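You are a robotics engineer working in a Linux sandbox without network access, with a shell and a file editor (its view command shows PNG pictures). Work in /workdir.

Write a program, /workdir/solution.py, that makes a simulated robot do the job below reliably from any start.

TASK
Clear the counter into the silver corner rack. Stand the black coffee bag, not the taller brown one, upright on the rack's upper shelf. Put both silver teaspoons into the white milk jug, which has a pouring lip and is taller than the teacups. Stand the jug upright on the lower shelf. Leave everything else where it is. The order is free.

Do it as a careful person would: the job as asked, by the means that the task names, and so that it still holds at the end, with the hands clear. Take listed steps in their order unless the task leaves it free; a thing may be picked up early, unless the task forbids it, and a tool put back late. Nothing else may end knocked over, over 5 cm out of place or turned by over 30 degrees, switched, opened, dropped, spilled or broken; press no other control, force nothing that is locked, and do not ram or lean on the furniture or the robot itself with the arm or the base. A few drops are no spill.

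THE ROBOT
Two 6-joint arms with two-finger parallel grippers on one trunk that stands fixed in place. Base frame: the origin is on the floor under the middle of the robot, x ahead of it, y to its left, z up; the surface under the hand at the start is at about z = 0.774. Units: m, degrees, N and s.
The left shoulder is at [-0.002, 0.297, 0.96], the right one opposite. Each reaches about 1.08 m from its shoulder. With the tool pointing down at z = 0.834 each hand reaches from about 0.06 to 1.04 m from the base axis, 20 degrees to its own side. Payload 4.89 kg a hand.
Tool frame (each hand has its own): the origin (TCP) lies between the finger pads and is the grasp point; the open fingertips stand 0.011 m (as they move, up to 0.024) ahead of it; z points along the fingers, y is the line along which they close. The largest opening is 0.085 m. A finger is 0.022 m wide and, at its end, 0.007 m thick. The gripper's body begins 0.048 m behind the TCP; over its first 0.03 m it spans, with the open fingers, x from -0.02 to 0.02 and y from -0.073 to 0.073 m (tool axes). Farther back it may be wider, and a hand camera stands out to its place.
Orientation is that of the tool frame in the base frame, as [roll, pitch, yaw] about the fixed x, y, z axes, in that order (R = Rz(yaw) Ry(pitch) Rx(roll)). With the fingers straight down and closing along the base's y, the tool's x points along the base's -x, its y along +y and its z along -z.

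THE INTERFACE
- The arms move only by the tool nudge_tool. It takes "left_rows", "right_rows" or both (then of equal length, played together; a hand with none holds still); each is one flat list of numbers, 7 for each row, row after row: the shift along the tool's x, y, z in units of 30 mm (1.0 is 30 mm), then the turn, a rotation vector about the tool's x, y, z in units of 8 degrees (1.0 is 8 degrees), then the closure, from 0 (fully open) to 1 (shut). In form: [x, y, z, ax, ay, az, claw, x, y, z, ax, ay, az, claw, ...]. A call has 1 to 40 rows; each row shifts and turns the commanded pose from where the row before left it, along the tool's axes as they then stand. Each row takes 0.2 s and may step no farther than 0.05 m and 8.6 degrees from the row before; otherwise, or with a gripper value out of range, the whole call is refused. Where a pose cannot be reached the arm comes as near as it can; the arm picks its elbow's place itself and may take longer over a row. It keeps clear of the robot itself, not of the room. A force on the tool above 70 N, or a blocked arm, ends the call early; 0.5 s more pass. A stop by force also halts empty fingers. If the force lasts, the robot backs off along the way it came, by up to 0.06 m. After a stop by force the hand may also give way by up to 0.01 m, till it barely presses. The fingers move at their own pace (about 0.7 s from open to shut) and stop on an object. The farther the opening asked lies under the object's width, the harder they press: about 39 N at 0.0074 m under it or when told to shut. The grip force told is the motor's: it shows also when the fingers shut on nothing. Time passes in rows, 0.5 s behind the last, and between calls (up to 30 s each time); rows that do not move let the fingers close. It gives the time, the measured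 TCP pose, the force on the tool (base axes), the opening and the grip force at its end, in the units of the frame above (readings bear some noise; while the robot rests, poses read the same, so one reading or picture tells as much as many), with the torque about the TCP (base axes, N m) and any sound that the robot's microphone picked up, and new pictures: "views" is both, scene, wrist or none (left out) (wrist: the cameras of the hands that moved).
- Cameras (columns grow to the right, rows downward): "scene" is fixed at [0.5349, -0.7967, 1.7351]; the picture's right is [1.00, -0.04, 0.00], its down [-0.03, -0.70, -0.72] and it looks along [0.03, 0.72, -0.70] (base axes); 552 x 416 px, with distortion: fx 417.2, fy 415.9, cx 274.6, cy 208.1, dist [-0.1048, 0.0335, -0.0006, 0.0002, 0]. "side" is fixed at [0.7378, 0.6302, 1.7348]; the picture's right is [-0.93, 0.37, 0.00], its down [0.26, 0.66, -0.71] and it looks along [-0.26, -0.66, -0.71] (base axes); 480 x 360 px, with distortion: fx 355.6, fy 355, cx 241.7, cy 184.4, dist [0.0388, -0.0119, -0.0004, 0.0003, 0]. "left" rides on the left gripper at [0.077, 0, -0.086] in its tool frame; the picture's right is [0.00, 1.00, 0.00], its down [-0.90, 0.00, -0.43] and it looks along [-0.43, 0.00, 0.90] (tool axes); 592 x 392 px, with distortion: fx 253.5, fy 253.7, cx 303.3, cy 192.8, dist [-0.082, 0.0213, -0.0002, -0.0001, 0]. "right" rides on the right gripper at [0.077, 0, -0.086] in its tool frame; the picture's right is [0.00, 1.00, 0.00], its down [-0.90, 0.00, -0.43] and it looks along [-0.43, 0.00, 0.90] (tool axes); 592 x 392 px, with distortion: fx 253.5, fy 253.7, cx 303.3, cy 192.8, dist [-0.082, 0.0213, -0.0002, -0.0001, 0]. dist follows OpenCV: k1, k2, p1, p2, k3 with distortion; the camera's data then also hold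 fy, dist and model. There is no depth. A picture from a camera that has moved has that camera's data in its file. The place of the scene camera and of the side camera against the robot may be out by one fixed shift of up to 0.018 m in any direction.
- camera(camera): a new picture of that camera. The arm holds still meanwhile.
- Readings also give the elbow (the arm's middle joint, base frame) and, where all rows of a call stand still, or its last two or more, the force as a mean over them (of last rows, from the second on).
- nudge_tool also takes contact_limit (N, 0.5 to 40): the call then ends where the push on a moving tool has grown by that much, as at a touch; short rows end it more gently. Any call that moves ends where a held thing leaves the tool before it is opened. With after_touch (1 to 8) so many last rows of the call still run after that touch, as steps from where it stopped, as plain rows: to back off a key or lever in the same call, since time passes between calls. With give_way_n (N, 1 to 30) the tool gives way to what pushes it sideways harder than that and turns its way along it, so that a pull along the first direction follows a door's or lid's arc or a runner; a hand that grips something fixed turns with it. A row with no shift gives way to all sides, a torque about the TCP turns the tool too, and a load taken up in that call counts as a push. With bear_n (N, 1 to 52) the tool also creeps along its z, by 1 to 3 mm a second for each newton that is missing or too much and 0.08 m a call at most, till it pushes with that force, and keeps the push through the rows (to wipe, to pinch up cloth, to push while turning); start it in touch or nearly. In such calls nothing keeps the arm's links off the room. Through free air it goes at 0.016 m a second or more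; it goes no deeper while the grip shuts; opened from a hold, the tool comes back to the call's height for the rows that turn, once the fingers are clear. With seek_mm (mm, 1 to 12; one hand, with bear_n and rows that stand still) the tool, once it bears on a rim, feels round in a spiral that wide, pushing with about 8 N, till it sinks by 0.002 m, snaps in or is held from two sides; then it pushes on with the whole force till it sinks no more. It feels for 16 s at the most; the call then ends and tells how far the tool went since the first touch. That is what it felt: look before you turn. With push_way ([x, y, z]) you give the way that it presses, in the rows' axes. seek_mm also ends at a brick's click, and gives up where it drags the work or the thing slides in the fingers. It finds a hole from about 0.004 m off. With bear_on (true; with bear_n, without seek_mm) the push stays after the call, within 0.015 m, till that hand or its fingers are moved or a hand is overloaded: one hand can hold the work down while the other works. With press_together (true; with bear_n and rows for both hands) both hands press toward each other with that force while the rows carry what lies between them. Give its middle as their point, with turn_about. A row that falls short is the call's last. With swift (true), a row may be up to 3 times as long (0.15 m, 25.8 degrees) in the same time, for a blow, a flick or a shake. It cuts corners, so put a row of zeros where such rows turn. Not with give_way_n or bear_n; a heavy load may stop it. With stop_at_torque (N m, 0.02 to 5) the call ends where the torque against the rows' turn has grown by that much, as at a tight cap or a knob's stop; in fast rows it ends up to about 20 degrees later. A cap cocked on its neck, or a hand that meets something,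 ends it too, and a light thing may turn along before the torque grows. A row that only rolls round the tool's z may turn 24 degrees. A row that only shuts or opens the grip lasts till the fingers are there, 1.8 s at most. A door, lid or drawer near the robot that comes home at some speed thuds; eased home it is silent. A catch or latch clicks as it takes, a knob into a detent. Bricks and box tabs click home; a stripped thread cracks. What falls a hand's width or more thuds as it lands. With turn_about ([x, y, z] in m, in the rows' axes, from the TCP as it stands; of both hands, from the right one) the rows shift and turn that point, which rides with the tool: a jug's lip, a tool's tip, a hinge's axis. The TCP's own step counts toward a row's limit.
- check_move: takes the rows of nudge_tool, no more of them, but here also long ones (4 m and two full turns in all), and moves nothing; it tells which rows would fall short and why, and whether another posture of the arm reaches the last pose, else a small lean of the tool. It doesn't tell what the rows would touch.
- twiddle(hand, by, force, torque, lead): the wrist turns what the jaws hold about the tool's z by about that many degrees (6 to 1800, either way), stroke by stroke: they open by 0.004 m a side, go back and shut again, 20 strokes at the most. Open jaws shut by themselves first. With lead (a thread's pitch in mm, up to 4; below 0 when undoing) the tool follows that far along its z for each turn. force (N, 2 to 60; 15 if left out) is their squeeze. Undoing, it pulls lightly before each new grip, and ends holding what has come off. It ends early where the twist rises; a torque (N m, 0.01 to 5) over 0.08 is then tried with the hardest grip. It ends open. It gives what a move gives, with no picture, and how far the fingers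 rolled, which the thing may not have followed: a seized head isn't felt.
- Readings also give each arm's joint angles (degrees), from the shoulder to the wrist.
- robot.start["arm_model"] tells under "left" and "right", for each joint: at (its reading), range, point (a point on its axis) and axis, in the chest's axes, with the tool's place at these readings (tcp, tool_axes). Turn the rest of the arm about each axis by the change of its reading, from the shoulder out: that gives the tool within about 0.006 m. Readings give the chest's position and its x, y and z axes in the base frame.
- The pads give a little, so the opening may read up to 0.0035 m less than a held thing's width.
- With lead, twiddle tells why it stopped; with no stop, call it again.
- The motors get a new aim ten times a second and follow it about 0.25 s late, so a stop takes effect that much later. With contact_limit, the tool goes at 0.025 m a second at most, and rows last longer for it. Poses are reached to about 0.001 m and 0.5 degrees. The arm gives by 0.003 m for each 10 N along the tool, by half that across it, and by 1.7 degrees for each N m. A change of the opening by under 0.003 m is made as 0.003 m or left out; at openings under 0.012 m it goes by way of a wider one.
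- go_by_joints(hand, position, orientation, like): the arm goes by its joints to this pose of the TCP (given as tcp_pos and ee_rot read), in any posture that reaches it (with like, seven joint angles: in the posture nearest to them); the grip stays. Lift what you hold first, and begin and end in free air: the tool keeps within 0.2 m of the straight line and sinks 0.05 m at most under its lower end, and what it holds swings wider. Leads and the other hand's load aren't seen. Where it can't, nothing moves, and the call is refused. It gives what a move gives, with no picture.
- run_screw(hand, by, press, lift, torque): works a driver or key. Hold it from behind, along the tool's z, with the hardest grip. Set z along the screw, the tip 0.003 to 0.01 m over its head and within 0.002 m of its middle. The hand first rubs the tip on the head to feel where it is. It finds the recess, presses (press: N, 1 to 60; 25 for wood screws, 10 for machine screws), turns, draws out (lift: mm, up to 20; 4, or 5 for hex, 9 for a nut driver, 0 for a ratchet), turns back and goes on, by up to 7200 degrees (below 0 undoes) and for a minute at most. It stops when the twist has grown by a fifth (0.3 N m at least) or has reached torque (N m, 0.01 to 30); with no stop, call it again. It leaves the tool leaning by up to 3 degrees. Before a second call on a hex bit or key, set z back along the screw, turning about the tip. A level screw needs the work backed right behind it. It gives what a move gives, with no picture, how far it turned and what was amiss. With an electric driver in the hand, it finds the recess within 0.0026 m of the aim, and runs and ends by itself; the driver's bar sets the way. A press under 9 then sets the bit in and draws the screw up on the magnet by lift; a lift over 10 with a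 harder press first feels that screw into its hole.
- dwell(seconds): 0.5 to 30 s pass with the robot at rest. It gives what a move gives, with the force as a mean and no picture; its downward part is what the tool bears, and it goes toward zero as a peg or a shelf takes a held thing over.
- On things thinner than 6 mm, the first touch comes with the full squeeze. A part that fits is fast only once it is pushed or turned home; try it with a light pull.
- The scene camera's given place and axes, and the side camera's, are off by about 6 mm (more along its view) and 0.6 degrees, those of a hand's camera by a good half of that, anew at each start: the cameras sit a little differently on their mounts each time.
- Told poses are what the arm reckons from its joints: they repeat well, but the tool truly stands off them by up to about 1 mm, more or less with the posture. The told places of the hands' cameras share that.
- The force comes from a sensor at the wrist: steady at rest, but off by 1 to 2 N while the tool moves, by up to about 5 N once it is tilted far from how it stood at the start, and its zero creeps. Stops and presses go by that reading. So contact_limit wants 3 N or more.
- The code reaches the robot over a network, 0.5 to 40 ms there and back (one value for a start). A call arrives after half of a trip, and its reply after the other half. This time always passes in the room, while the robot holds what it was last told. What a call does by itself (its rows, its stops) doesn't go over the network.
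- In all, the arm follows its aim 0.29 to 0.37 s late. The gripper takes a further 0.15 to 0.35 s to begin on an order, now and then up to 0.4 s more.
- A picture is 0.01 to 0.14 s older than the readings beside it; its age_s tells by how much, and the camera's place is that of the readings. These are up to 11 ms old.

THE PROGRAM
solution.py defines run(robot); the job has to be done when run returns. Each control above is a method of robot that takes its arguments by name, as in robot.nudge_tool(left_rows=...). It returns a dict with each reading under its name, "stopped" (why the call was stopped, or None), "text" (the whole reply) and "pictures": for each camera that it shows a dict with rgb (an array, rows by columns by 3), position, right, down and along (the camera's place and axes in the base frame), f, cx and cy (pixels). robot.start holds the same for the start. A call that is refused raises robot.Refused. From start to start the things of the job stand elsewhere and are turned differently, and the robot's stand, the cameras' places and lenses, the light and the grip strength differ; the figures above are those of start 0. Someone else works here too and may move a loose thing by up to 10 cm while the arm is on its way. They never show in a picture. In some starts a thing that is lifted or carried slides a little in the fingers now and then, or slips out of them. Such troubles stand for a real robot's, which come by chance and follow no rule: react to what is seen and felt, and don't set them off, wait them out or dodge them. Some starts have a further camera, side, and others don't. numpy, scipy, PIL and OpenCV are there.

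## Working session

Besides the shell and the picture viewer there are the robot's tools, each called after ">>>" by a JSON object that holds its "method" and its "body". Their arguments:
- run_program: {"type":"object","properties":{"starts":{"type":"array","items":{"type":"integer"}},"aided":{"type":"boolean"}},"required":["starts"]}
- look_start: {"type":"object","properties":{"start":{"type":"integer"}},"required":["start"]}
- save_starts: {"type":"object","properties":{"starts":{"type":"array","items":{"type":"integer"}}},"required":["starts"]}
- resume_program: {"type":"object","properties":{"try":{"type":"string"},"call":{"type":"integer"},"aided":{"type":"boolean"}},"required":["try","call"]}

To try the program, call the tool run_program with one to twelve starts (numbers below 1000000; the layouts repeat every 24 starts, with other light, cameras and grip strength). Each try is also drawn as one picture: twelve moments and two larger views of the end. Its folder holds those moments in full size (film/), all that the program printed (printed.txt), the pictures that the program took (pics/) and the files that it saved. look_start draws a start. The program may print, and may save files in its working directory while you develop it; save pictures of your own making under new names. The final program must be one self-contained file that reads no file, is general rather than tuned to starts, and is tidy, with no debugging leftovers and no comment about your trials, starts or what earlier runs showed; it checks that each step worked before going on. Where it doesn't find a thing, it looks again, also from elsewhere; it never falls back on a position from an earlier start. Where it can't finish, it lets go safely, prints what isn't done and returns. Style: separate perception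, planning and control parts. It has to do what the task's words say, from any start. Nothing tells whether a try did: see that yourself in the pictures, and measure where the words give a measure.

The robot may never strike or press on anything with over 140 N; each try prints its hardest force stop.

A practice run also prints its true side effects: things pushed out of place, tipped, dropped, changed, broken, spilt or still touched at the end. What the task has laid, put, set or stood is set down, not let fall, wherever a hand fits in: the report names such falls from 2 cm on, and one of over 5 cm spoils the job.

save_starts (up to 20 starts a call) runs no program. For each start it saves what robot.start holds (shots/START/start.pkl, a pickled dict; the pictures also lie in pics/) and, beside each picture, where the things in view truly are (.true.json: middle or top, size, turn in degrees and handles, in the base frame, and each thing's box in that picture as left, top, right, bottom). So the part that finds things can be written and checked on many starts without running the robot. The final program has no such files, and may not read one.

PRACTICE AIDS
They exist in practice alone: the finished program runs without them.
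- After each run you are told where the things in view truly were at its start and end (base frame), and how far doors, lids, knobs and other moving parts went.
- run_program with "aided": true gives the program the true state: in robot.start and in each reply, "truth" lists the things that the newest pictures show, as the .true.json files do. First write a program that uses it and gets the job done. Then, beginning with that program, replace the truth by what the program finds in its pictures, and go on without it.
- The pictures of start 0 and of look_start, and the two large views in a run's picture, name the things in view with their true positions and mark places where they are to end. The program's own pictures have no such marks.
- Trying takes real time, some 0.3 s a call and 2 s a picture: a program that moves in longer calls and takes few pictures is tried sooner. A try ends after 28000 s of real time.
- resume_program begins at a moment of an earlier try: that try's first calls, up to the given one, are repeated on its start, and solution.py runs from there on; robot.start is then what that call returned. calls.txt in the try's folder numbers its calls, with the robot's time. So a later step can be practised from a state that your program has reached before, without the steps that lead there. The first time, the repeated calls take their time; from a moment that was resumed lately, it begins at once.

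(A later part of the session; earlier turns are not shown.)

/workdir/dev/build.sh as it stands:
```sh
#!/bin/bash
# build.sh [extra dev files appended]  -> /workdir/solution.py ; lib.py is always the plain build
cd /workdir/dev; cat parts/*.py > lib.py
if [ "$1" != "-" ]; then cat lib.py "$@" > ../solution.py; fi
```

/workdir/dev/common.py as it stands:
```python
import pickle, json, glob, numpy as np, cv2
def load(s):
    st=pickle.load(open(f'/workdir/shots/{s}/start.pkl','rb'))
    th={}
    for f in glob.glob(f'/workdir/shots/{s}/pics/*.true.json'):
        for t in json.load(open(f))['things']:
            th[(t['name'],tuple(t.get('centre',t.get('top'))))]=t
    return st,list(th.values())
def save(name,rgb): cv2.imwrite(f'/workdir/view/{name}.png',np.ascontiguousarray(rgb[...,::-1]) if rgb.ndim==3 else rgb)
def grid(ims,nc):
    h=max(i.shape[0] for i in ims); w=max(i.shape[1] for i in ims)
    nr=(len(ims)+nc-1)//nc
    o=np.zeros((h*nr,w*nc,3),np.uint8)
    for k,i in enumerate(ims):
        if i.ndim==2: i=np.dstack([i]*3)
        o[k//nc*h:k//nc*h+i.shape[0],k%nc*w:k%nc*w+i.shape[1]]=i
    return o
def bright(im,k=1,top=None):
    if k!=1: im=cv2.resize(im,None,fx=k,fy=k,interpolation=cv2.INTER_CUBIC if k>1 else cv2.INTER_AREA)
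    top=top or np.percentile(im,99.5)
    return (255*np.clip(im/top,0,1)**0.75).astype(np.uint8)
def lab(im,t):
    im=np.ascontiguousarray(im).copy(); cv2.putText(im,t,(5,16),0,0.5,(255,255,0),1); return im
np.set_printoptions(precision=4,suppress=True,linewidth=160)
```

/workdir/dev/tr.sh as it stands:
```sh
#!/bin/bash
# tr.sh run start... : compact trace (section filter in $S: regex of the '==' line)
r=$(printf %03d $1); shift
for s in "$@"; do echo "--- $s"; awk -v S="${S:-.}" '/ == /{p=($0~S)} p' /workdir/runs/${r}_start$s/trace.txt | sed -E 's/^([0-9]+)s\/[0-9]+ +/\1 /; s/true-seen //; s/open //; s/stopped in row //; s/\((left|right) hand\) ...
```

```bash
cd /workdir/dev; export OMP_NUM_THREADS=1; S=jug W=150 ./tr.sh 48 248; W=150 ./tr.sh 48 250 | grep -B5 -A4 "fell short"; W=150 ./tr.sh 48 252 | grep -B6 -A5 "does not show"
```

```text
--- 248
511 == milk jug
524 #78 find_jugs ['0.47/3.0 [0.643 0.009 0.77 ] 82']
536 #81 find_spoons []
580 #91 find_spoons ['0.65/2.8 [0.916 0.079 0.77 ] -168']
580 plan right 5.1 [0.75 -0.43 -0.5 ]
580 delivery (([0.917, -0.074, 0.783]), 81, 2)
605 #92 jug 0.41/1.0 moved 5 [5 -1 -1] yaw 0
607 #93 jug 0.40/1.0 moved 4 [5 -1 -1] yaw 1
609 #94 jug 0.39/1.0 moved 8 [-4 5 -1] yaw 0
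611 #95 jug 0.56/0.8 moved 5 [-3 4 -2] yaw -1
613 delivery (([0.917, -0.074, 0.783]), 81, 2)
631 stop 7 the held thing left the tool [-0.9, -1.4, -3.7] 0.0616
631 TROUBLE 7 the held thing left the tool in 
631 delivery (([0.917, -0.074, 0.783]), 81, 2)
644 #97 held 0.46/1.2 [17 0 9 -0 -0 0] [2 -0 -3.] yaw 0 tilt 1/0
644 TROUBLE it has slid in the fingers in look_ahead
644 delivery None
644 TROUBLE there is no way to its place in 
644 delivery (([0.83, -0.25, 0.77]), 30, 2)
653 #99 held 0.39/1.4 [16 0 10 -0 3 0] [0 0 -2.] yaw 1 tilt 1/3
661 stop 13 touch[-0.1, -0.4, -2.9] 0.0616
661 down dz 2.9 0.0616
667 #101 jug 0.33/1.8 moved 4 [-1 2 -1] yaw -1
667 plan right 7.3 [0.61 0.61 -0.5 ]
667 delivery (([0.917, -0.074, 0.783]), 6, 2)
686 #102 jug 0.29/1.0 moved 5 [4 5 -1] yaw -2
687 #103 jug 0.37/1.0 moved 5 [4 5 -1] yaw -3
689 #104 jug 0.33/1.0 moved 4 [5 4 -1] yaw -2
691 #105 jug 0.39/0.7 moved 5 [-2 -1 -1] yaw 0
693 delivery (([0.917, -0.074, 0.783]), 6, 2)
707 #107 held 0.38/1.1 [6 0 3 -0 -1 -0] [-0 -0 -1.] yaw -4 tilt 0/1
723 stop 15 touch[-1.2, -1.5, -1.8] 0.0669
723 down dz 1.0 0.0669
729 #109 jug 0.37/1.0 moved 1 [-1 -2 -0] yaw -6
743 end
274 #40 spoon 0.79/1.0 moved 1 [2 1 1] yaw -0
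277 #41 spoon 0.67/1.0 moved 2 [3 1 1] yaw 0
279 #42 spoon 0.38/1.0 moved 5 [6 -1 1] yaw 5
282 stop 9 touch [-0.6, -1.4, 1.0] 0.0182
284 delivery (([0.41 , 0.395, 0.765]), -90, 1)
295 TROUBLE the right arm fell short in 
295 delivery (([0.41 , 0.395, 0.765]), -90, 1)
300 #44 held 0.42/1.1 [-2 0 -2 0 -2 -0] [3 1 -1.] yaw 0 tilt 1/3
308 stop 13 touch[-1.3, -1.5, 1.3] 0.0067
308 down dz 2.3 0.0067
177 delivery (([0.684, 0.144, 0.848]), 137, 2)
193 #30 jug 0.58/1.0 moved 2 [-0 0 -1] yaw -1
193 #32 held 0.24/1.3 [2 0 1 1 -0 -1] [-1 1 2.] yaw 27 tilt 87/86
207 #33 jug 0.57/0.7 moved 2 [0 -0 -1] yaw -0
207 down dz -0.2 0.0075
214 #35 handle 0.28/2.0 [-5 -5 6] yaw 19 tilt 75/118
214 TROUBLE it does not show in the jug in inspect
225 #38 find_spoons []
268 #48 find_spoons []
279 #50 handle 0.40/2.0 [18 3 -33] yaw -167 tilt 75/117
279 == teaspoon
279 plan left 11.1 [0.34 -0.23 -0.91]
```

View /workdir/runs/048_start248/film.png

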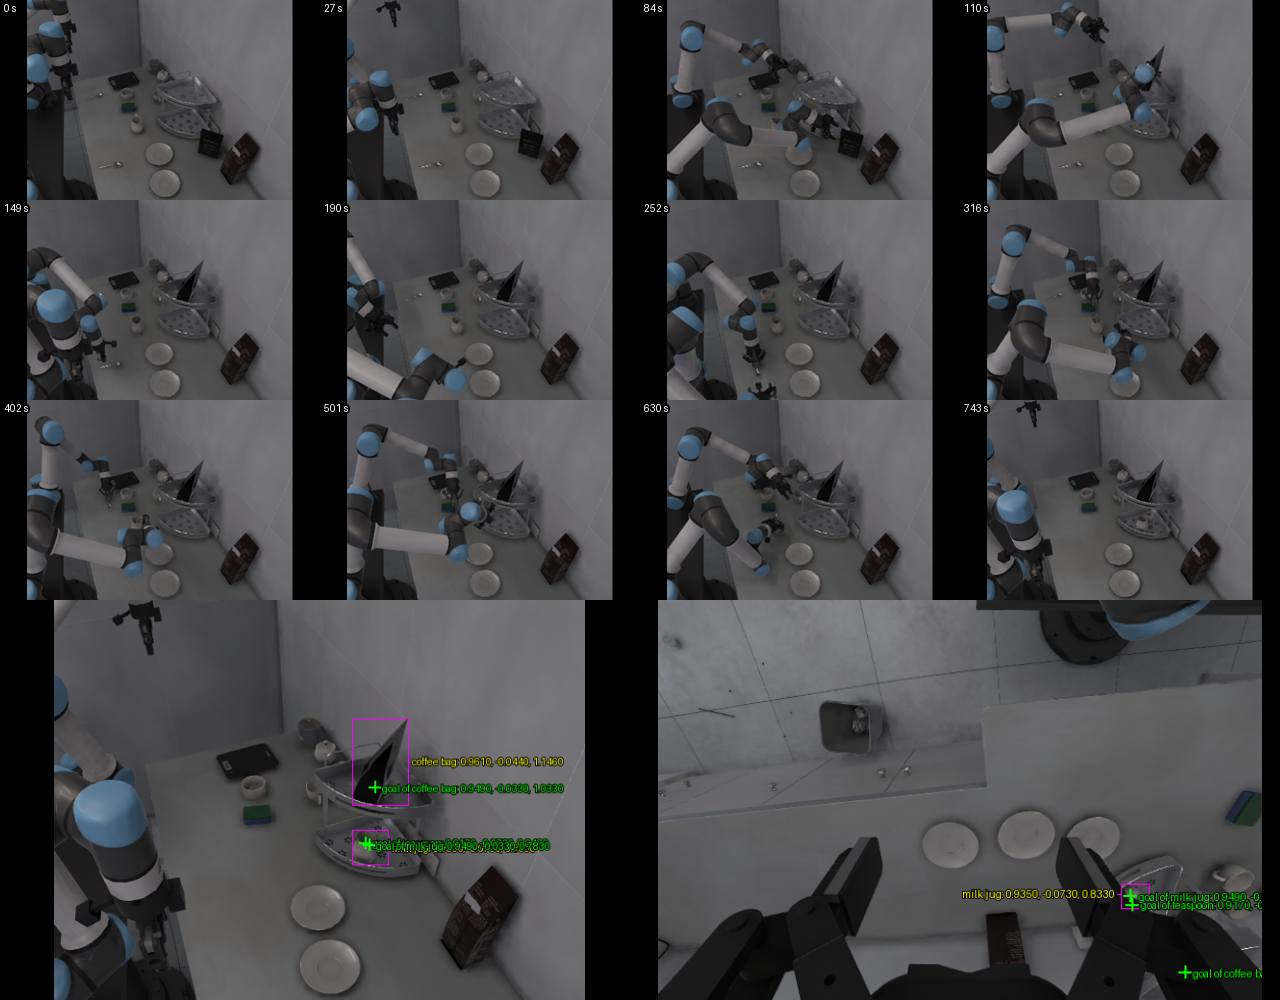

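```bash
cd /workdir/dev; ./build.sh; cd ..; sed -n 1,30p solution.py; grep -niE "trial|earlier|practice|truth|debug|pickle|open\(|imwrite|layout|todo|\bruns\b" solution.py; grep -n "print(" solution.py; grep -n "^# [A-Z].*:" solution.py | head -30; md5sum solution.py
```

```text
"""Clear the counter into the corner rack.

The black coffee bag is stood on the upper shelf, both teaspoons go into the
milk jug, and the jug is stood on the lower shelf.

Parts: geometry, shapes, perception, planning, control, and the job itself.
Lengths are in metres and angles in degrees; a pose is a 4 x 4 matrix.
"""
import contextlib
import copy
import itertools
import math
from dataclasses import dataclass, field, replace
from functools import cached_property

import cv2
import numpy as np
from scipy import ndimage
from scipy.optimize import least_squares
from scipy.spatial import ConvexHull, KDTree
from scipy.spatial.transform import Rotation

# =============================================================================
# Geometry
# =============================================================================

HANDS = ("left", "right")
UP = np.array([0.0, 0.0, 1.0])
inv = np.linalg.inv
norm = np.linalg.norm
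297:# A bag's printed front faces +y; its sealed top edge runs along x, above the front.
866:    The stem gleams more or less (0 to 1), a soft shadow runs round stem and bowl, and a highlight wanders in the bowl.
1965:                print(f"{self.thing.shape.name}: {trouble}")
2527:        print(f"Done: {aim}.")
2529:        print(f"Not done: {aim} ({trouble}).")
2537:        print(f"Nothing is done: {trouble}.")
427:# Perception: pictures and outlines
626:# Perception: the hand cameras' mounts and the rack
734:# Perception: the things of the job
1025:# Perception: the room
1158:# Planning: free space, paths and viewpoints
1401:# Planning: grips, places and transfers
1816:# The job: moving about and looking
1916:# The job: one thing from the counter to its goal
24fbec17fe10e46c88b3fbed0cde10ad  solution.py
```

>>> {"method": "run_program", "body": {"starts": [245,254,255,258,262,263,260,241,259,249]}}

```text
start 245: the program ran to its end; ended at 541 s after 227 calls; force stops 0; side effects: none; picture: runs/049_start245/film.png
truly, at the start (base frame, m): coffee bag middle [0.819, -0.393, 0.897], turned -64.0 degrees; corner rack upper shelf top [0.899, -0.107, 1.044], turned -95.0 degrees; teaspoon middle [0.37, -0.098, 0.788], turned 60.0 degrees; milk jug middle [0.517, -0.043, 0.831], turned -159.0 degrees; teaspoon middle [0.488, 0.248, 0.788], turned 178.0 degrees; corner rack lower shelf top [0.899, -0.107, 0.794], turned -95.0 degrees
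truly, at the end (base frame, m): coffee bag middle [0.912, -0.121, 1.158]; corner rack upper shelf top [0.899, -0.107, 1.044], turned -95.0 degrees; teaspoon middle [0.851, -0.139, 0.87], turned 75.0 degrees; milk jug middle [0.874, -0.133, 0.844], turned -36.0 degrees; teaspoon middle [0.851, -0.113, 0.863], turned -26.0 degrees; corner rack lower shelf top [0.899, -0.107, 0.794], turned -95.0 degrees
truly, parts that move: kitchen scale tare button slides from 0 (shut) to 2 (open) mm: -0 at the start, -0 to -0 on the way, -0 at the end
Done: the black coffee bag on the upper shelf.
Done: the first teaspoon in the jug.
Done: the second teaspoon in the jug.
Done: the jug on the lower shelf.

start 254: the program ran to its end; ended at 623 s after 278 calls; force stops 0; side effects: none; picture: runs/049_start254/film.png
truly, at the start (base frame, m): coffee bag middle [0.816, -0.322, 0.88], turned -176.0 degrees; corner rack upper shelf top [0.851, -0.08, 1.027], turned -91.0 degrees; teaspoon middle [0.285, 0.045, 0.771], turned -136.0 degrees; milk jug middle [0.59, 0.049, 0.814], turned -15.0 degrees; teaspoon middle [0.429, 0.326, 0.771], turned 60.0 degrees; corner rack lower shelf top [0.851, -0.08, 0.777], turned -91.0 degrees
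truly, at the end (base frame, m): coffee bag middle [0.863, -0.093, 1.141]; corner rack upper shelf top [0.851, -0.08, 1.027], turned -91.0 degrees; teaspoon middle [0.829, -0.113, 0.852], turned -166.0 degrees; milk jug middle [0.83, -0.112, 0.827], turned 14.0 degrees; teaspoon middle [0.826, -0.12, 0.85], turned -174.0 degrees; corner rack lower shelf top [0.851, -0.08, 0.777], turned -91.0 degrees
truly, parts that move: kitchen scale tare button slides from 0 (shut) to 2 (open) mm: -0 at the start, -0 to -0 on the way, -0 at the end
Done: the black coffee bag on the upper shelf.
teaspoon: it is not where it was expected
Done: the first teaspoon in the jug.
teaspoon: the fingers did not get it by its edges
teaspoon: the fingers did not get it by its edges
teaspoon: it does not go in
Done: the second teaspoon in the jug.
Done: the jug on the lower shelf.

start 255: the program ran to its end; ended at 483 s after 217 calls; force stops 0; side effects: none; picture: runs/049_start255/film.png
truly, at the start (base frame, m): coffee bag middle [0.842, -0.362, 0.891], turned 165.0 degrees; corner rack upper shelf top [0.9, -0.077, 1.038], turned -93.0 degrees; teaspoon middle [0.348, -0.256, 0.782], turned 75.0 degrees; milk jug middle [0.616, -0.059, 0.825], turned 2.0 degrees; teaspoon middle [0.469, 0.192, 0.782], turned 165.0 degrees; corner rack lower shelf top [0.9, -0.077, 0.788], turned -93.0 degrees
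truly, at the end (base frame, m): coffee bag middle [0.911, -0.089, 1.152]; corner rack upper shelf top [0.9, -0.077, 1.038], turned -93.0 degrees; teaspoon middle [0.879, -0.11, 0.863], turned -171.0 degrees; milk jug middle [0.88, -0.109, 0.838], turned 10.0 degrees; teaspoon middle [0.861, -0.129, 0.862], turned 126.0 degrees; corner rack lower shelf top [0.9, -0.077, 0.788], turned -93.0 degrees
truly, parts that move: kitchen scale tare button slides from 0 (shut) to 2 (open) mm: -0 at the start, -0 to -0 on the way, -0 at the end
Done: the black coffee bag on the upper shelf.
Done: the first teaspoon in the jug.
Done: the second teaspoon in the jug.
Done: the jug on the lower shelf.

start 258: the program ran to its end; ended at 595 s after 258 calls; force stops 0; side effects: none; picture: runs/049_start258/film.png
truly, at the start (base frame, m): coffee bag middle [0.906, -0.371, 0.883], turned 12.0 degrees; corner rack upper shelf top [0.874, -0.085, 1.03], turned -92.0 degrees; teaspoon middle [0.284, -0.255, 0.774], turned 13.0 degrees; milk jug middle [0.592, 0.018, 0.817], turned -106.0 degrees; teaspoon middle [0.334, 0.197, 0.774], turned 29.0 degrees; corner rack lower shelf top [0.874, -0.085, 0.78], turned -92.0 degrees
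truly, at the end (base frame, m): coffee bag middle [0.86, -0.069, 1.145]; corner rack upper shelf top [0.874, -0.085, 1.03], turned -92.0 degrees; teaspoon middle [0.818, -0.112, 0.853], turned 27.0 degrees; milk jug middle [0.85, -0.093, 0.83], turned 28.0 degrees; teaspoon middle [0.822, -0.106, 0.851], turned 22.0 degrees; corner rack lower shelf top [0.874, -0.085, 0.78], turned -92.0 degrees
truly, parts that move: kitchen scale tare button slides from 0 (shut) to 2 (open) mm: -0 at the start, -0 to -0 on the way, -0 at the end
Done: the black coffee bag on the upper shelf.
teaspoon: it is not where it was expected
teaspoon: it is not where it was expected
Done: the first teaspoon in the jug.
Done: the second teaspoon in the jug.
Done: the jug on the lower shelf.

start 262: the program ran to its end; ended at 514 s after 232 calls; force stops 0; side effects: none; picture: runs/049_start262/film.png
truly, at the start (base frame, m): coffee bag middle [0.935, -0.26, 0.885], turned 24.0 degrees; corner rack upper shelf top [0.869, 0.042, 1.032], turned -88.0 degrees; teaspoon middle [0.308, -0.262, 0.776], turned 171.0 degrees; milk jug middle [0.621, 0.156, 0.819], turned 121.0 degrees; teaspoon middle [0.414, 0.169, 0.776], turned -34.0 degrees; corner rack lower shelf top [0.869, 0.042, 0.782], turned -88.0 degrees
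truly, at the end (base frame, m): coffee bag middle [0.855, 0.049, 1.146]; corner rack upper shelf top [0.869, 0.042, 1.032], turned -88.0 degrees; teaspoon middle [0.834, -0.009, 0.853], turned 148.0 degrees; milk jug middle [0.828, 0.021, 0.832], turned 98.0 degrees; teaspoon middle [0.843, 0.008, 0.854], turned -121.0 degrees; corner rack lower shelf top [0.869, 0.042, 0.782], turned -88.0 degrees
truly, parts that move: kitchen scale tare button slides from 0 (shut) to 2 (open) mm: -0 at the start, -0 to -0 on the way, -0 at the end
Done: the black coffee bag on the upper shelf.
teaspoon: it is not where it was expected
Done: the first teaspoon in the jug.
Done: the second teaspoon in the jug.
Done: the jug on the lower shelf.

start 263: the program ran to its end; ended at 582 s after 263 calls; force stops 0; side effects: counter sponge was pushed out of place; picture: runs/049_start263/film.png
truly, at the start (base frame, m): coffee bag middle [0.828, -0.394, 0.887], turned -104.0 degrees; corner rack upper shelf top [0.882, -0.092, 1.034], turned -93.0 degrees; teaspoon middle [0.417, 0.012, 0.778], turned -61.0 degrees; milk jug middle [0.597, -0.044, 0.821], turned 177.0 degrees; teaspoon middle [0.503, 0.192, 0.778], turned 77.0 degrees; corner rack lower shelf top [0.882, -0.092, 0.784], turned -93.0 degrees
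truly, at the end (base frame, m): coffee bag middle [0.895, -0.103, 1.148]; corner rack upper shelf top [0.882, -0.092, 1.034], turned -93.0 degrees; teaspoon middle [0.841, -0.118, 0.855], turned 41.0 degrees; milk jug middle [0.853, -0.125, 0.834], turned -63.0 degrees; teaspoon middle [0.852, -0.108, 0.854], turned 176.0 degrees; corner rack lower shelf top [0.882, -0.092, 0.784], turned -93.0 degrees
truly, parts that move: kitchen scale tare button slides from 0 (shut) to 2 (open) mm: -0 at the start, -0 to -0 on the way, -0 at the end
Done: the black coffee bag on the upper shelf.
teaspoon: stopped in row 4 (right hand): the force on the tool changed by as much as was asked; the commanded pose now lies on the row's line, as far along as the tool got
Done: the first teaspoon in the jug.
teaspoon: it is not where it was expected
teaspoon: neither hand can get at it
teaspoon: the fingers did not get it by its edges
Done: the second teaspoon in the jug.
Done: the jug on the lower shelf.

start 260: the program ran to its end; ended at 438 s after 188 calls; force stops 0; side effects: none; picture: runs/049_start260/film.png
truly, at the start (base frame, m): coffee bag middle [0.884, -0.333, 0.882], turned 159.0 degrees; corner rack upper shelf top [0.881, -0.029, 1.029], turned -96.0 degrees; teaspoon middle [0.471, 0.105, 0.773], turned 19.0 degrees; milk jug middle [0.559, -0.01, 0.816], turned -19.0 degrees; teaspoon middle [0.328, 0.451, 0.773], turned -124.0 degrees; corner rack lower shelf top [0.881, -0.029, 0.779], turned -96.0 degrees
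truly, at the end (base frame, m): coffee bag middle [0.887, -0.043, 1.144]; corner rack upper shelf top [0.881, -0.029, 1.029], turned -96.0 degrees; teaspoon middle [0.844, -0.072, 0.852], turned 97.0 degrees; milk jug middle [0.858, -0.057, 0.829], turned 10.0 degrees; teaspoon middle [0.836, -0.077, 0.854], turned 72.0 degrees; corner rack lower shelf top [0.881, -0.029, 0.779], turned -96.0 degrees
truly, parts that move: kitchen scale tare button slides from 0 (shut) to 2 (open) mm: -0 at the start, -0 to -0 on the way, -0 at the end
Done: the black coffee bag on the upper shelf.
Done: the first teaspoon in the jug.
Done: the second teaspoon in the jug.
Done: the jug on the lower shelf.

start 241: the program ran to its end; ended at 1272 s after 425 calls; force stops 0; side effects: none; picture: runs/049_start241/film.png
truly, at the start (base frame, m): coffee bag middle [0.941, -0.308, 0.89], turned -92.0 degrees; corner rack upper shelf top [0.86, -0.013, 1.038], turned -92.0 degrees; teaspoon middle [0.357, 0.114, 0.781], turned -117.0 degrees; milk jug middle [0.589, 0.114, 0.824], turned -49.0 degrees; teaspoon middle [0.475, 0.428, 0.781], turned 65.0 degrees; corner rack lower shelf top [0.86, -0.013, 0.788], turned -92.0 degrees
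truly, at the end (base frame, m): coffee bag middle [0.871, -0.026, 1.152]; corner rack upper shelf top [0.86, -0.013, 1.038], turned -92.0 degrees; teaspoon middle [0.84, -0.03, 0.863], turned -171.0 degrees; milk jug middle [0.833, -0.047, 0.838], turned -54.0 degrees; teaspoon middle [0.827, -0.047, 0.862], turned 135.0 degrees; corner rack lower shelf top [0.86, -0.013, 0.788], turned -92.0 degrees
truly, parts that move: kitchen scale tare button slides from 0 (shut) to 2 (open) mm: -0 at the start, -0 to -0 on the way, -0 at the end
Done: the black coffee bag on the upper shelf.
Done: the first teaspoon in the jug.
teaspoon: the fingers did not get it by its edges
teaspoon: stopped in row 12 (left hand): the held thing left the tool; the commanded pose is now the measured one
Done: the second teaspoon in the jug.
Done: the jug on the lower shelf.

start 259: the program ran to its end; ended at 462 s after 209 calls; force stops 0; side effects: none; picture: runs/049_start259/film.png
truly, at the start (base frame, m): coffee bag middle [0.952, -0.128, 0.889], turned 3.0 degrees; corner rack upper shelf top [0.882, 0.091, 1.036], turned -85.0 degrees; teaspoon middle [0.396, -0.207, 0.78], turned 12.0 degrees; milk jug middle [0.594, 0.111, 0.823], turned 72.0 degrees; teaspoon middle [0.365, 0.169, 0.78], turned -167.0 degrees; corner rack lower shelf top [0.882, 0.091, 0.786], turned -85.0 degrees
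truly, at the end (base frame, m): coffee bag middle [0.864, 0.104, 1.15]; corner rack upper shelf top [0.882, 0.091, 1.036], turned -85.0 degrees; teaspoon middle [0.846, 0.031, 0.859], turned 78.0 degrees; milk jug middle [0.852, 0.069, 0.836], turned 80.0 degrees; teaspoon middle [0.847, 0.035, 0.859], turned 80.0 degrees; corner rack lower shelf top [0.882, 0.091, 0.786], turned -85.0 degrees
truly, parts that move: kitchen scale tare button slides from 0 (shut) to 2 (open) mm: -0 at the start, -0 to -0 on the way, -0 at the end
Done: the black coffee bag on the upper shelf.
Done: the first teaspoon in the jug.
Done: the second teaspoon in the jug.
Done: the jug on the lower shelf.

start 249: the program ran to its end; ended at 631 s after 280 calls; force stops 0; side effects: none; picture: runs/049_start249/film.png
truly, at the start (base frame, m): coffee bag middle [0.804, -0.339, 0.889], turned 93.0 degrees; corner rack upper shelf top [0.833, -0.039, 1.037], turned -92.0 degrees; teaspoon middle [0.254, -0.25, 0.78], turned -150.0 degrees; milk jug middle [0.495, -0.035, 0.823], turned 169.0 degrees; teaspoon middle [0.288, 0.085, 0.78], turned -93.0 degrees; corner rack lower shelf top [0.833, -0.039, 0.787], turned -92.0 degrees
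truly, at the end (base frame, m): coffee bag middle [0.798, -0.041, 1.151]; corner rack upper shelf top [0.833, -0.039, 1.037], turned -92.0 degrees; teaspoon middle [0.798, -0.089, 0.858], turned 100.0 degrees; milk jug middle [0.794, -0.058, 0.837], turned 93.0 degrees; teaspoon middle [0.794, -0.097, 0.861], turned 100.0 degrees; corner rack lower shelf top [0.833, -0.039, 0.787], turned -92.0 degrees
truly, parts that move: kitchen scale tare button slides from 0 (shut) to 2 (open) mm: -0 at the start, -0 to -0 on the way, -0 at the end
Done: the black coffee bag on the upper shelf.
teaspoon: the fingers did not get it by its edges
Done: the first teaspoon in the jug.
Done: the second teaspoon in the jug.
Done: the jug on the lower shelf.
```

```bash
cd /workdir; cp solution.py dev/solution_v8.py; cp -r dev/parts dev/parts_v8; ls runs/049_start263/pics | grep png | tr '\n' ' ' | cut -c1-1800; cat dev/ps.py; awk '$4=="camera"{n++; printf "%d:c%s@%d ", n,$1,$2}' runs/049_start263/calls.txt
```

```text
000_left.png 000_right.png 000_scene.png 000_side.png 001_left.png 002_right.png 007_left.png 009_left.png 012_left.png 014_left.png 017_left.png 022_right.png 024_right.png 027_right.png 029_right.png 032_right.png 037_left.png 041_left.png 043_left.png 045_left.png 048_left.png 059_left.png 068_left.png 070_left.png 072_left.png 079_right.png 081_right.png 083_right.png 086_right.png 095_left.png 096_right.png 097_left.png 102_left.png 106_left.png 111_right.png 113_right.png 119_left.png 121_left.png 124_left.png 126_left.png 128_left.png 131_right.png 134_right.png 136_right.png 138_right.png 140_right.png 145_right.png 147_right.png 152_left.png 154_left.png 156_left.png 160_left.png 163_left.png 165_left.png 167_left.png 169_left.png 173_left.png 176_left.png 178_left.png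 180_left.png 182_left.png 191_left.png 194_left.png 196_left.png 199_left.png 201_left.png 203_left.png 206_left.png 214_right.png 215_left.png 216_right.png 220_right.png 224_left.png 225_right.png 227_right.png 230_left.png 232_right.png 234_right.png 236_left.png 239_left.png 241_left.png 243_right.png 245_left.png 250_left.png 252_left.png 254_left.png 256_left.png 258_left.png 261_right.png 263_right.png 265_right.png 268_right.png 270_right.png 276_left.png 278_left.png 280_left.png 282_left.png 288_left.png 289_right.png 297_left.png 298_right.png 
"""ps.py run glob [-k] : sheet from a run's pics folder; env CROP=x0,y0,x1,y1 K= C= G=gamma I=indices"""
import sys,os
from common import *
n,s=sys.argv[1].split('_'); F=sorted(glob.glob(f'/workdir/runs/{int(n):03d}_start{s}/pics/*{sys.argv[2]}.png')); E=os.environ
if 'I' in E: F=[F[int(i)] for i in E['I'].split(',')]
ims=[]
for f in F:
    im=cv2.imread(f)[...,::-1]
    if 'CROP' in E: x0,y0,x1,y1=map(int,E['CROP'].split(',')); im=im[y0:y1,x0:x1]
    ims.append(lab(bright(np.ascontiguousarray(im),float(E.get('K',1)),float(E['TOP']) if 'TOP' in E else None),os.path.basename(f)[:-4]))
save('sheet',grid(ims,int(E.get('C',3))))
1:c1@0 2:c2@0 3:c6@8 4:c8@11 5:c10@14 6:c12@16 7:c14@19 8:c18@25 9:c20@28 10:c22@31 11:c24@33 12:c26@36 13:c30@78 14:c33@84 15:c35@86 16:c37@88 17:c39@90 18:c48@110 19:c55@124 20:c57@126 21:c59@129 22:c64@148 23:c66@149 24:c68@152 25:c70@154 26:c77@175 27:c78@175 28:c79@175 29:c83@189 30:c87@194 31:c91@199 32:c93@203 33:c98@216 34:c100@218 35:c102@221 36:c104@223 37:c106@226 38:c109@231 39:c111@234 40:c113@236 41:c115@238 42:c117@242 43:c121@253 44:c123@257 45:c127@271 46:c129@273 47:c131@275 48:c135@285 49:c137@288 50:c139@293 51:c141@298 52:c143@302 53:c146@307 54:c149@314 55:c151@316 56:c153@318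 57:c155@321 58:c163@338 59:c165@341 60:c167@345 61:c170@354 62:c172@356 63:c174@358 64:c176@361 65:c183@382 66:c184@382 67:c185@382 68:c189@399 69:c192@405 70:c193@405 71:c195@407 72:c198@413 73:c200@418 74:c202@423 75:c204@425 76:c206@430 77:c208@433 78:c210@437 79:c212@442 80:c216@454 81:c218@457 82:c220@460 83:c222@462 84:c224@465 85:c227@470 86:c229@474 87:c231@476 88:c233@479 89:c235@482 90:c240@512 91:c242@515 92:c244@517 93:c246@519 94:c251@543 95:c252@543 96:c259@566 97:c260@566 
```

View /workdir/runs/049_start263/film.png

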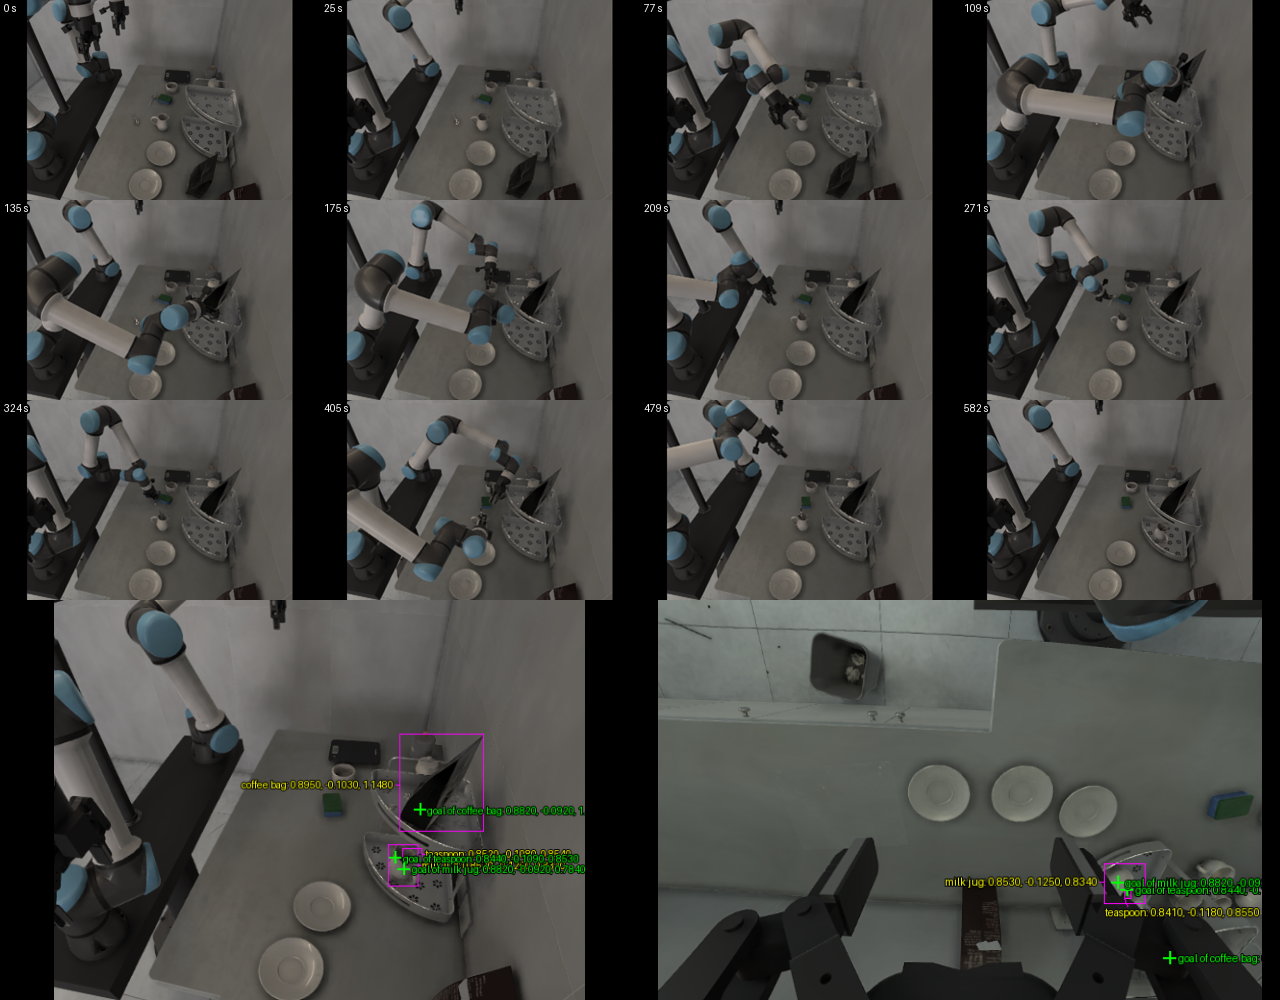

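```bash
cd /workdir/dev; export OMP_NUM_THREADS=1; I=48,49,50,51,53,57,59,60,63 K=0.8 python ps.py 49_263 ""; sed -n 150,168p ../runs/049_start263/calls.txt | tr '\n' ';'
```

```text
150 316.7 s nudge_tool;151 316.7 s camera;152 318.9 s nudge_tool;153 318.9 s camera;154 321.0 s nudge_tool;155 321.0 s camera;156 323.6 s nudge_tool;157 324.5 s nudge_tool;158 326.4 s nudge_tool;159 328.0 s nudge_tool;160 332.5 s nudge_tool;161 335.7 s nudge_tool;162 338.0 s nudge_tool;163 338.0 s camera;164 341.9 s nudge_tool;165 341.9 s camera;166 345.6 s nudge_tool;167 345.6 s camera;168 351.0 s nudge_tool;
```

View /workdir/view/sheet.png

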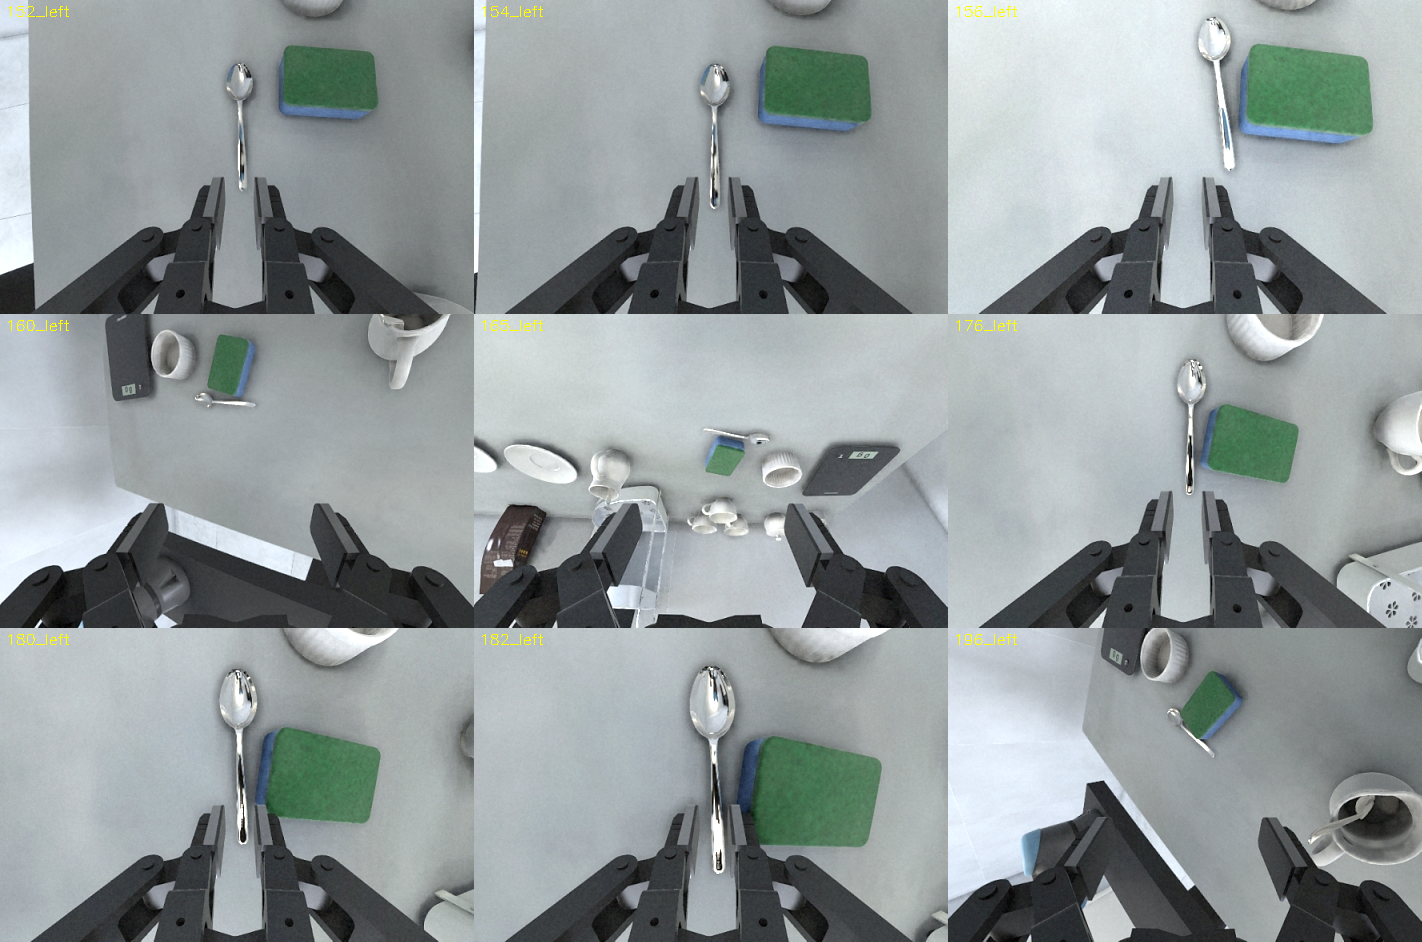

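```bash
cd /workdir/dev; export OMP_NUM_THREADS=1; I=61,62,64,66,67,70 K=0.8 python ps.py 49_263 ""; sed -n 175,184p ../runs/049_start263/calls.txt | tr '\n' ';'; sed -n '/^def straight_in/,/^def bag_grips/p;/^def crowding/,/^def plan_delivery/p' parts/55_transfers.py; sed -n '/^class Space/,/^def /p' parts/50_space.py; sed -n '/^def hand_parts/,/^class /p' parts/25_robot.py
```

```text
175 361.0 s nudge_tool;176 361.0 s camera;177 363.4 s nudge_tool;178 364.2 s nudge_tool;179 366.1 s nudge_tool;180 371.0 s nudge_tool;181 374.7 s nudge_tool;182 382.0 s nudge_tool;183 382.0 s camera;184 382.1 s camera;def straight_in(pose):
    return [pose @ shift(z=-back) for back in np.linspace(BACK_OFF, 0.0, 4)]


def plain_grip(pose, cost):
    return pose, straight_in(pose), straight_in(pose)[::-1], cost


def hand_room(shape, tools, opening):
    """The clearance between a shape and the hand behind its pads, for tool poses in the shape's frame."""
    balls = hand_balls(opening)[PADS.stop:]
    return (shape.distance(apply(tools, balls[:, :3])) - balls[:, 3]).min(-1)


def bag_grips():
def crowding(room):
    """The cost of a clearance."""
    return np.where(room > LEAST_ROOM, (0.02 / np.maximum(room, LEAST_ROOM)) ** 2, np.inf)


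def way_samples(ways):
    """Shifts along each way, sample by sample."""
    legs = zip(np.moveaxis(ways, 1, 0), np.moveaxis(ways, 1, 0)[1:])
    return np.concatenate([np.linspace(a, b, math.ceil(norm(b - a, axis=1).max() / 0.035) + 1)[1:] for a, b in legs])


def fitting_places(scene, shape, places):
    """The places to which the thing itself can be brought, with the cost of how tight that is."""
    points = apply(places.poses, shape.skin)
    room = scene.distance(points[:, shape.skin[:, 2] > 0.03]).min(1)
    for offset in way_samples(places.ways):
        keep = room > LEAST_ROOM
        room[keep] = np.minimum(room[keep], scene.distance(points[keep] + offset[keep, None]).min(1))
    return replace(places, costs=places.costs + crowding(room))[room > LEAST_ROOM]


def access(space, grips, places, paths):
    """For each place and grip, the cost of the open hand's path there and of carrying the thing clear."""
    room = np.full((len(places.poses), len(grips.poses)), FAR)
    strain = np.zeros_like(room)
    stops = [(tools, 0 * places.ways[:, 0], grips.opening) for tools in np.moveaxis(paths, 1, 0)]
    stops += [(grips.poses, offset, grips.width) for offset in way_samples(places.ways)] if room.size else []
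    for tools, offset, opening in stops:
        i, j = np.nonzero(room > LEAST_ROOM)
        poses = places.poses[i] @ tools[j]
        poses[:, :3, 3] += offset[i]
        joints = space.arm.inverse(poses)
        room[i, j] = np.minimum(room[i, j], space.room(joints, opening))
        strain[i, j] = np.fmax(strain[i, j], space.arm.strain(joints))
    return places.costs[:, None] + crowding(room) + 2 * strain


def taking(space, grips, places):
    return access(space, grips, places, grips.entries) + grips.costs


def leaving(space, grips, places):
    return access(space, grips, places, grips.exits)


@dataclass
class Transfer:
    cost: float
    hand: str = None
    grip: int = None
    stopovers: Places = None  # where the thing goes first, if not straight to its goal


def plan_transfer(spaces, grips, source, goal):
    """The best hand and grip to bring a thing from its source to one of the goal's places."""
    best = Transfer(np.inf)
    for hand, space in spaces.items():
        costs = taking(space, grips, source)[0]
        order = np.argsort(costs)[:min(80, np.isfinite(costs).sum())]
        costs = costs[order] + leaving(space, grips[order], goal).min(0, initial=np.inf)
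        if costs.min(initial=np.inf) < best.cost:
            best = Transfer(costs.min(), hand, order[costs.argmin()])
    return best


def onward_costs(spaces, grips, places, goal):
    """For each place, the cost of bringing a thing on from there to the goal."""
    costs = np.full(len(places.poses), np.inf)
    for space in spaces.values():
        onward = leaving(space, grips, goal).min(0, initial=np.inf)
        order = np.argsort(onward + grips.costs)[:16]
        costs = np.minimum(costs, (taking(space, grips[order], places) + onward[order]).min(1))
    return costs


def plan_detour(spaces, grips, source, goal):
    """The best transfer to a place on the counter from which a new grip leads on to the goal."""
    spots = stopovers(spaces["right"].scene, source.poses[0, :3, 3])
    costs = onward_costs(spaces, grips, spots, goal)
    spots = replace(spots, costs=costs)[np.isfinite(costs)]
    return replace(plan_transfer(spaces, grips, source, spots), stopovers=spots)


def plan_delivery(space, start, grip, places, costs, load, level):
class Space:
    """The scene as one arm meets it, with the other arm standing still."""
    scene: Scene
    arm: Kinematics
    other: Sweep = None
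    wary: bool = False         # a load is kept over the counter, and not carried over the clutter
    shyness: float = EASING    # how fast a load draws away from the things beside it

    def replacing(self, thing, *others):
        return replace(self, scene=replace(self.scene, things=[*self.scene.without(thing).things, *others]))

    def rooms(self, joints, opening, load):
        """For a row of postures, the arm's clearance and the several ones of a load's points (tool frame)."""
        scene, rooms = self.scene, [self.room(joints, opening)[:, None]]
        if load is not None:
            points = apply(self.arm.forward(np.nan_to_num(joints)), load)
            if self.wary:
                rooms.append(scene.room_below(points) + 0.015)
            rooms += [points[..., 2] - scene.counter + 0.01, Scene(wall=scene.wall).distance(points),
                      replace(scene, wall=None).distance(points)]
        return np.stack([room.min(1) for room in rooms], axis=1)

    def room(self, joints, opening):
        """The least clearance of the arm, for an array of postures."""
        result = np.full(joints.shape[:-1], -1.0)
        valid = ~np.isnan(joints).any(-1)
        postures = joints[valid]
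        if len(postures):
            result[valid] = np.concatenate([self._room(batch, opening) for batch in np.array_split(postures, len(postures) // 200 + 1)])
        return result

    def _room(self, joints, opening):
        centres, radii = self.arm.balls(joints, opening)
        room = self.scene.distance(centres)
        room = np.where(room < FAR, room - radii, FAR)
        above = centres[..., 2] - self.scene.counter - radii
        above[:, PADS] += 0.02

        def some(which):
            return centres[:, which], radii[which]

        room = np.min([np.minimum(room, above).min(1),
                       ball_gap(*some(HAND_BODY), *some(LINKS)),
                       ball_gap(*some(CAMERA), *some(WRIST)),
                       ball_gap(*some(slice(LINKS.start)), self.arm.base[None, :3, 3], np.array([0.195]))], axis=0)
        if self.other is not None:
            room = np.minimum(room, (self.other.distance(centres[:, PADS.stop::2]) - radii[PADS.stop::2]).min(1) - 0.06)
        return room


def ball_gap(centres, radii, other_centres, other_radii):
def hand_parts(opening):
    """The front of the gripper as convex parts in the tool frame."""
    half, tip = opening / 2, fingertip(opening)
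    finger = [box((-0.011, 0.011), (half, half + 0.007), (tip - 0.038, tip)),
              box((-0.008, 0.008), (half, half + 0.014), (tip - 0.045, tip - 0.008)),
              np.vstack([box((-0.018, 0.018), (y - 0.005, y + 0.005), (z - 0.005, z + 0.005)) for y, z in linkage(opening)])]
    palm = np.vstack([box((-0.012, 0.012), (-0.02, 0.02), [-0.048]), box((-0.02, 0.02), (-0.04, 0.04), [-0.075])])
    return finger + [part * (1, -1, 1) for part in finger] + [palm]


def hand_balls(opening):
    """The gripper and its camera as balls (x, y, z, radius) in the tool frame; the pads' come first."""
    half, tip = opening / 2, fingertip(opening)
    palm, pad, knuckle, crank = linkage(opening)
    finger = [(x, half + 0.0035, tip - back, 0.004) for x in (-0.0075, 0.0075) for back in (0.0035, 0.013, 0.026)]
    finger += [(0.0, half + 0.0075, tip - 0.019, 0.007)]
    finger += [(x, y, z, 0.009) for x in (-0.01, 0.01) for y, z in (pad, (palm + pad) / 2, knuckle, (knuckle + crank) / 2, crank)]
    finger += [(0.0, 0.008, -0.068, 0.02), (0.0, 0.025, -0.088, 0.022), (-0.047, 0.012, -0.089, 0.013), (-0.047, 0.012, -0.109, 0.013)]
    balls = [(x, side * y, z, radius) for x, y, z, radius in finger for side in (1, -1)]
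    balls += [(*point, 0.012) for point in ring(0.029, -0.108, 8)]
    balls += [(0.0, 0.0, z, 0.042) for z in (-0.13, -0.16, -0.19)]
    return np.array(balls + [(0.082, 0.0, -0.097, 0.02), (0.055, 0.0, -0.112, 0.01)])


# Which of an arm's balls cover what.
PADS, HAND_BODY, CAMERA, WRIST, LINKS = slice(0, 14), slice(38, 55), slice(53, 55), slice(57, 60), slice(63, None)


class Kinematics:
```

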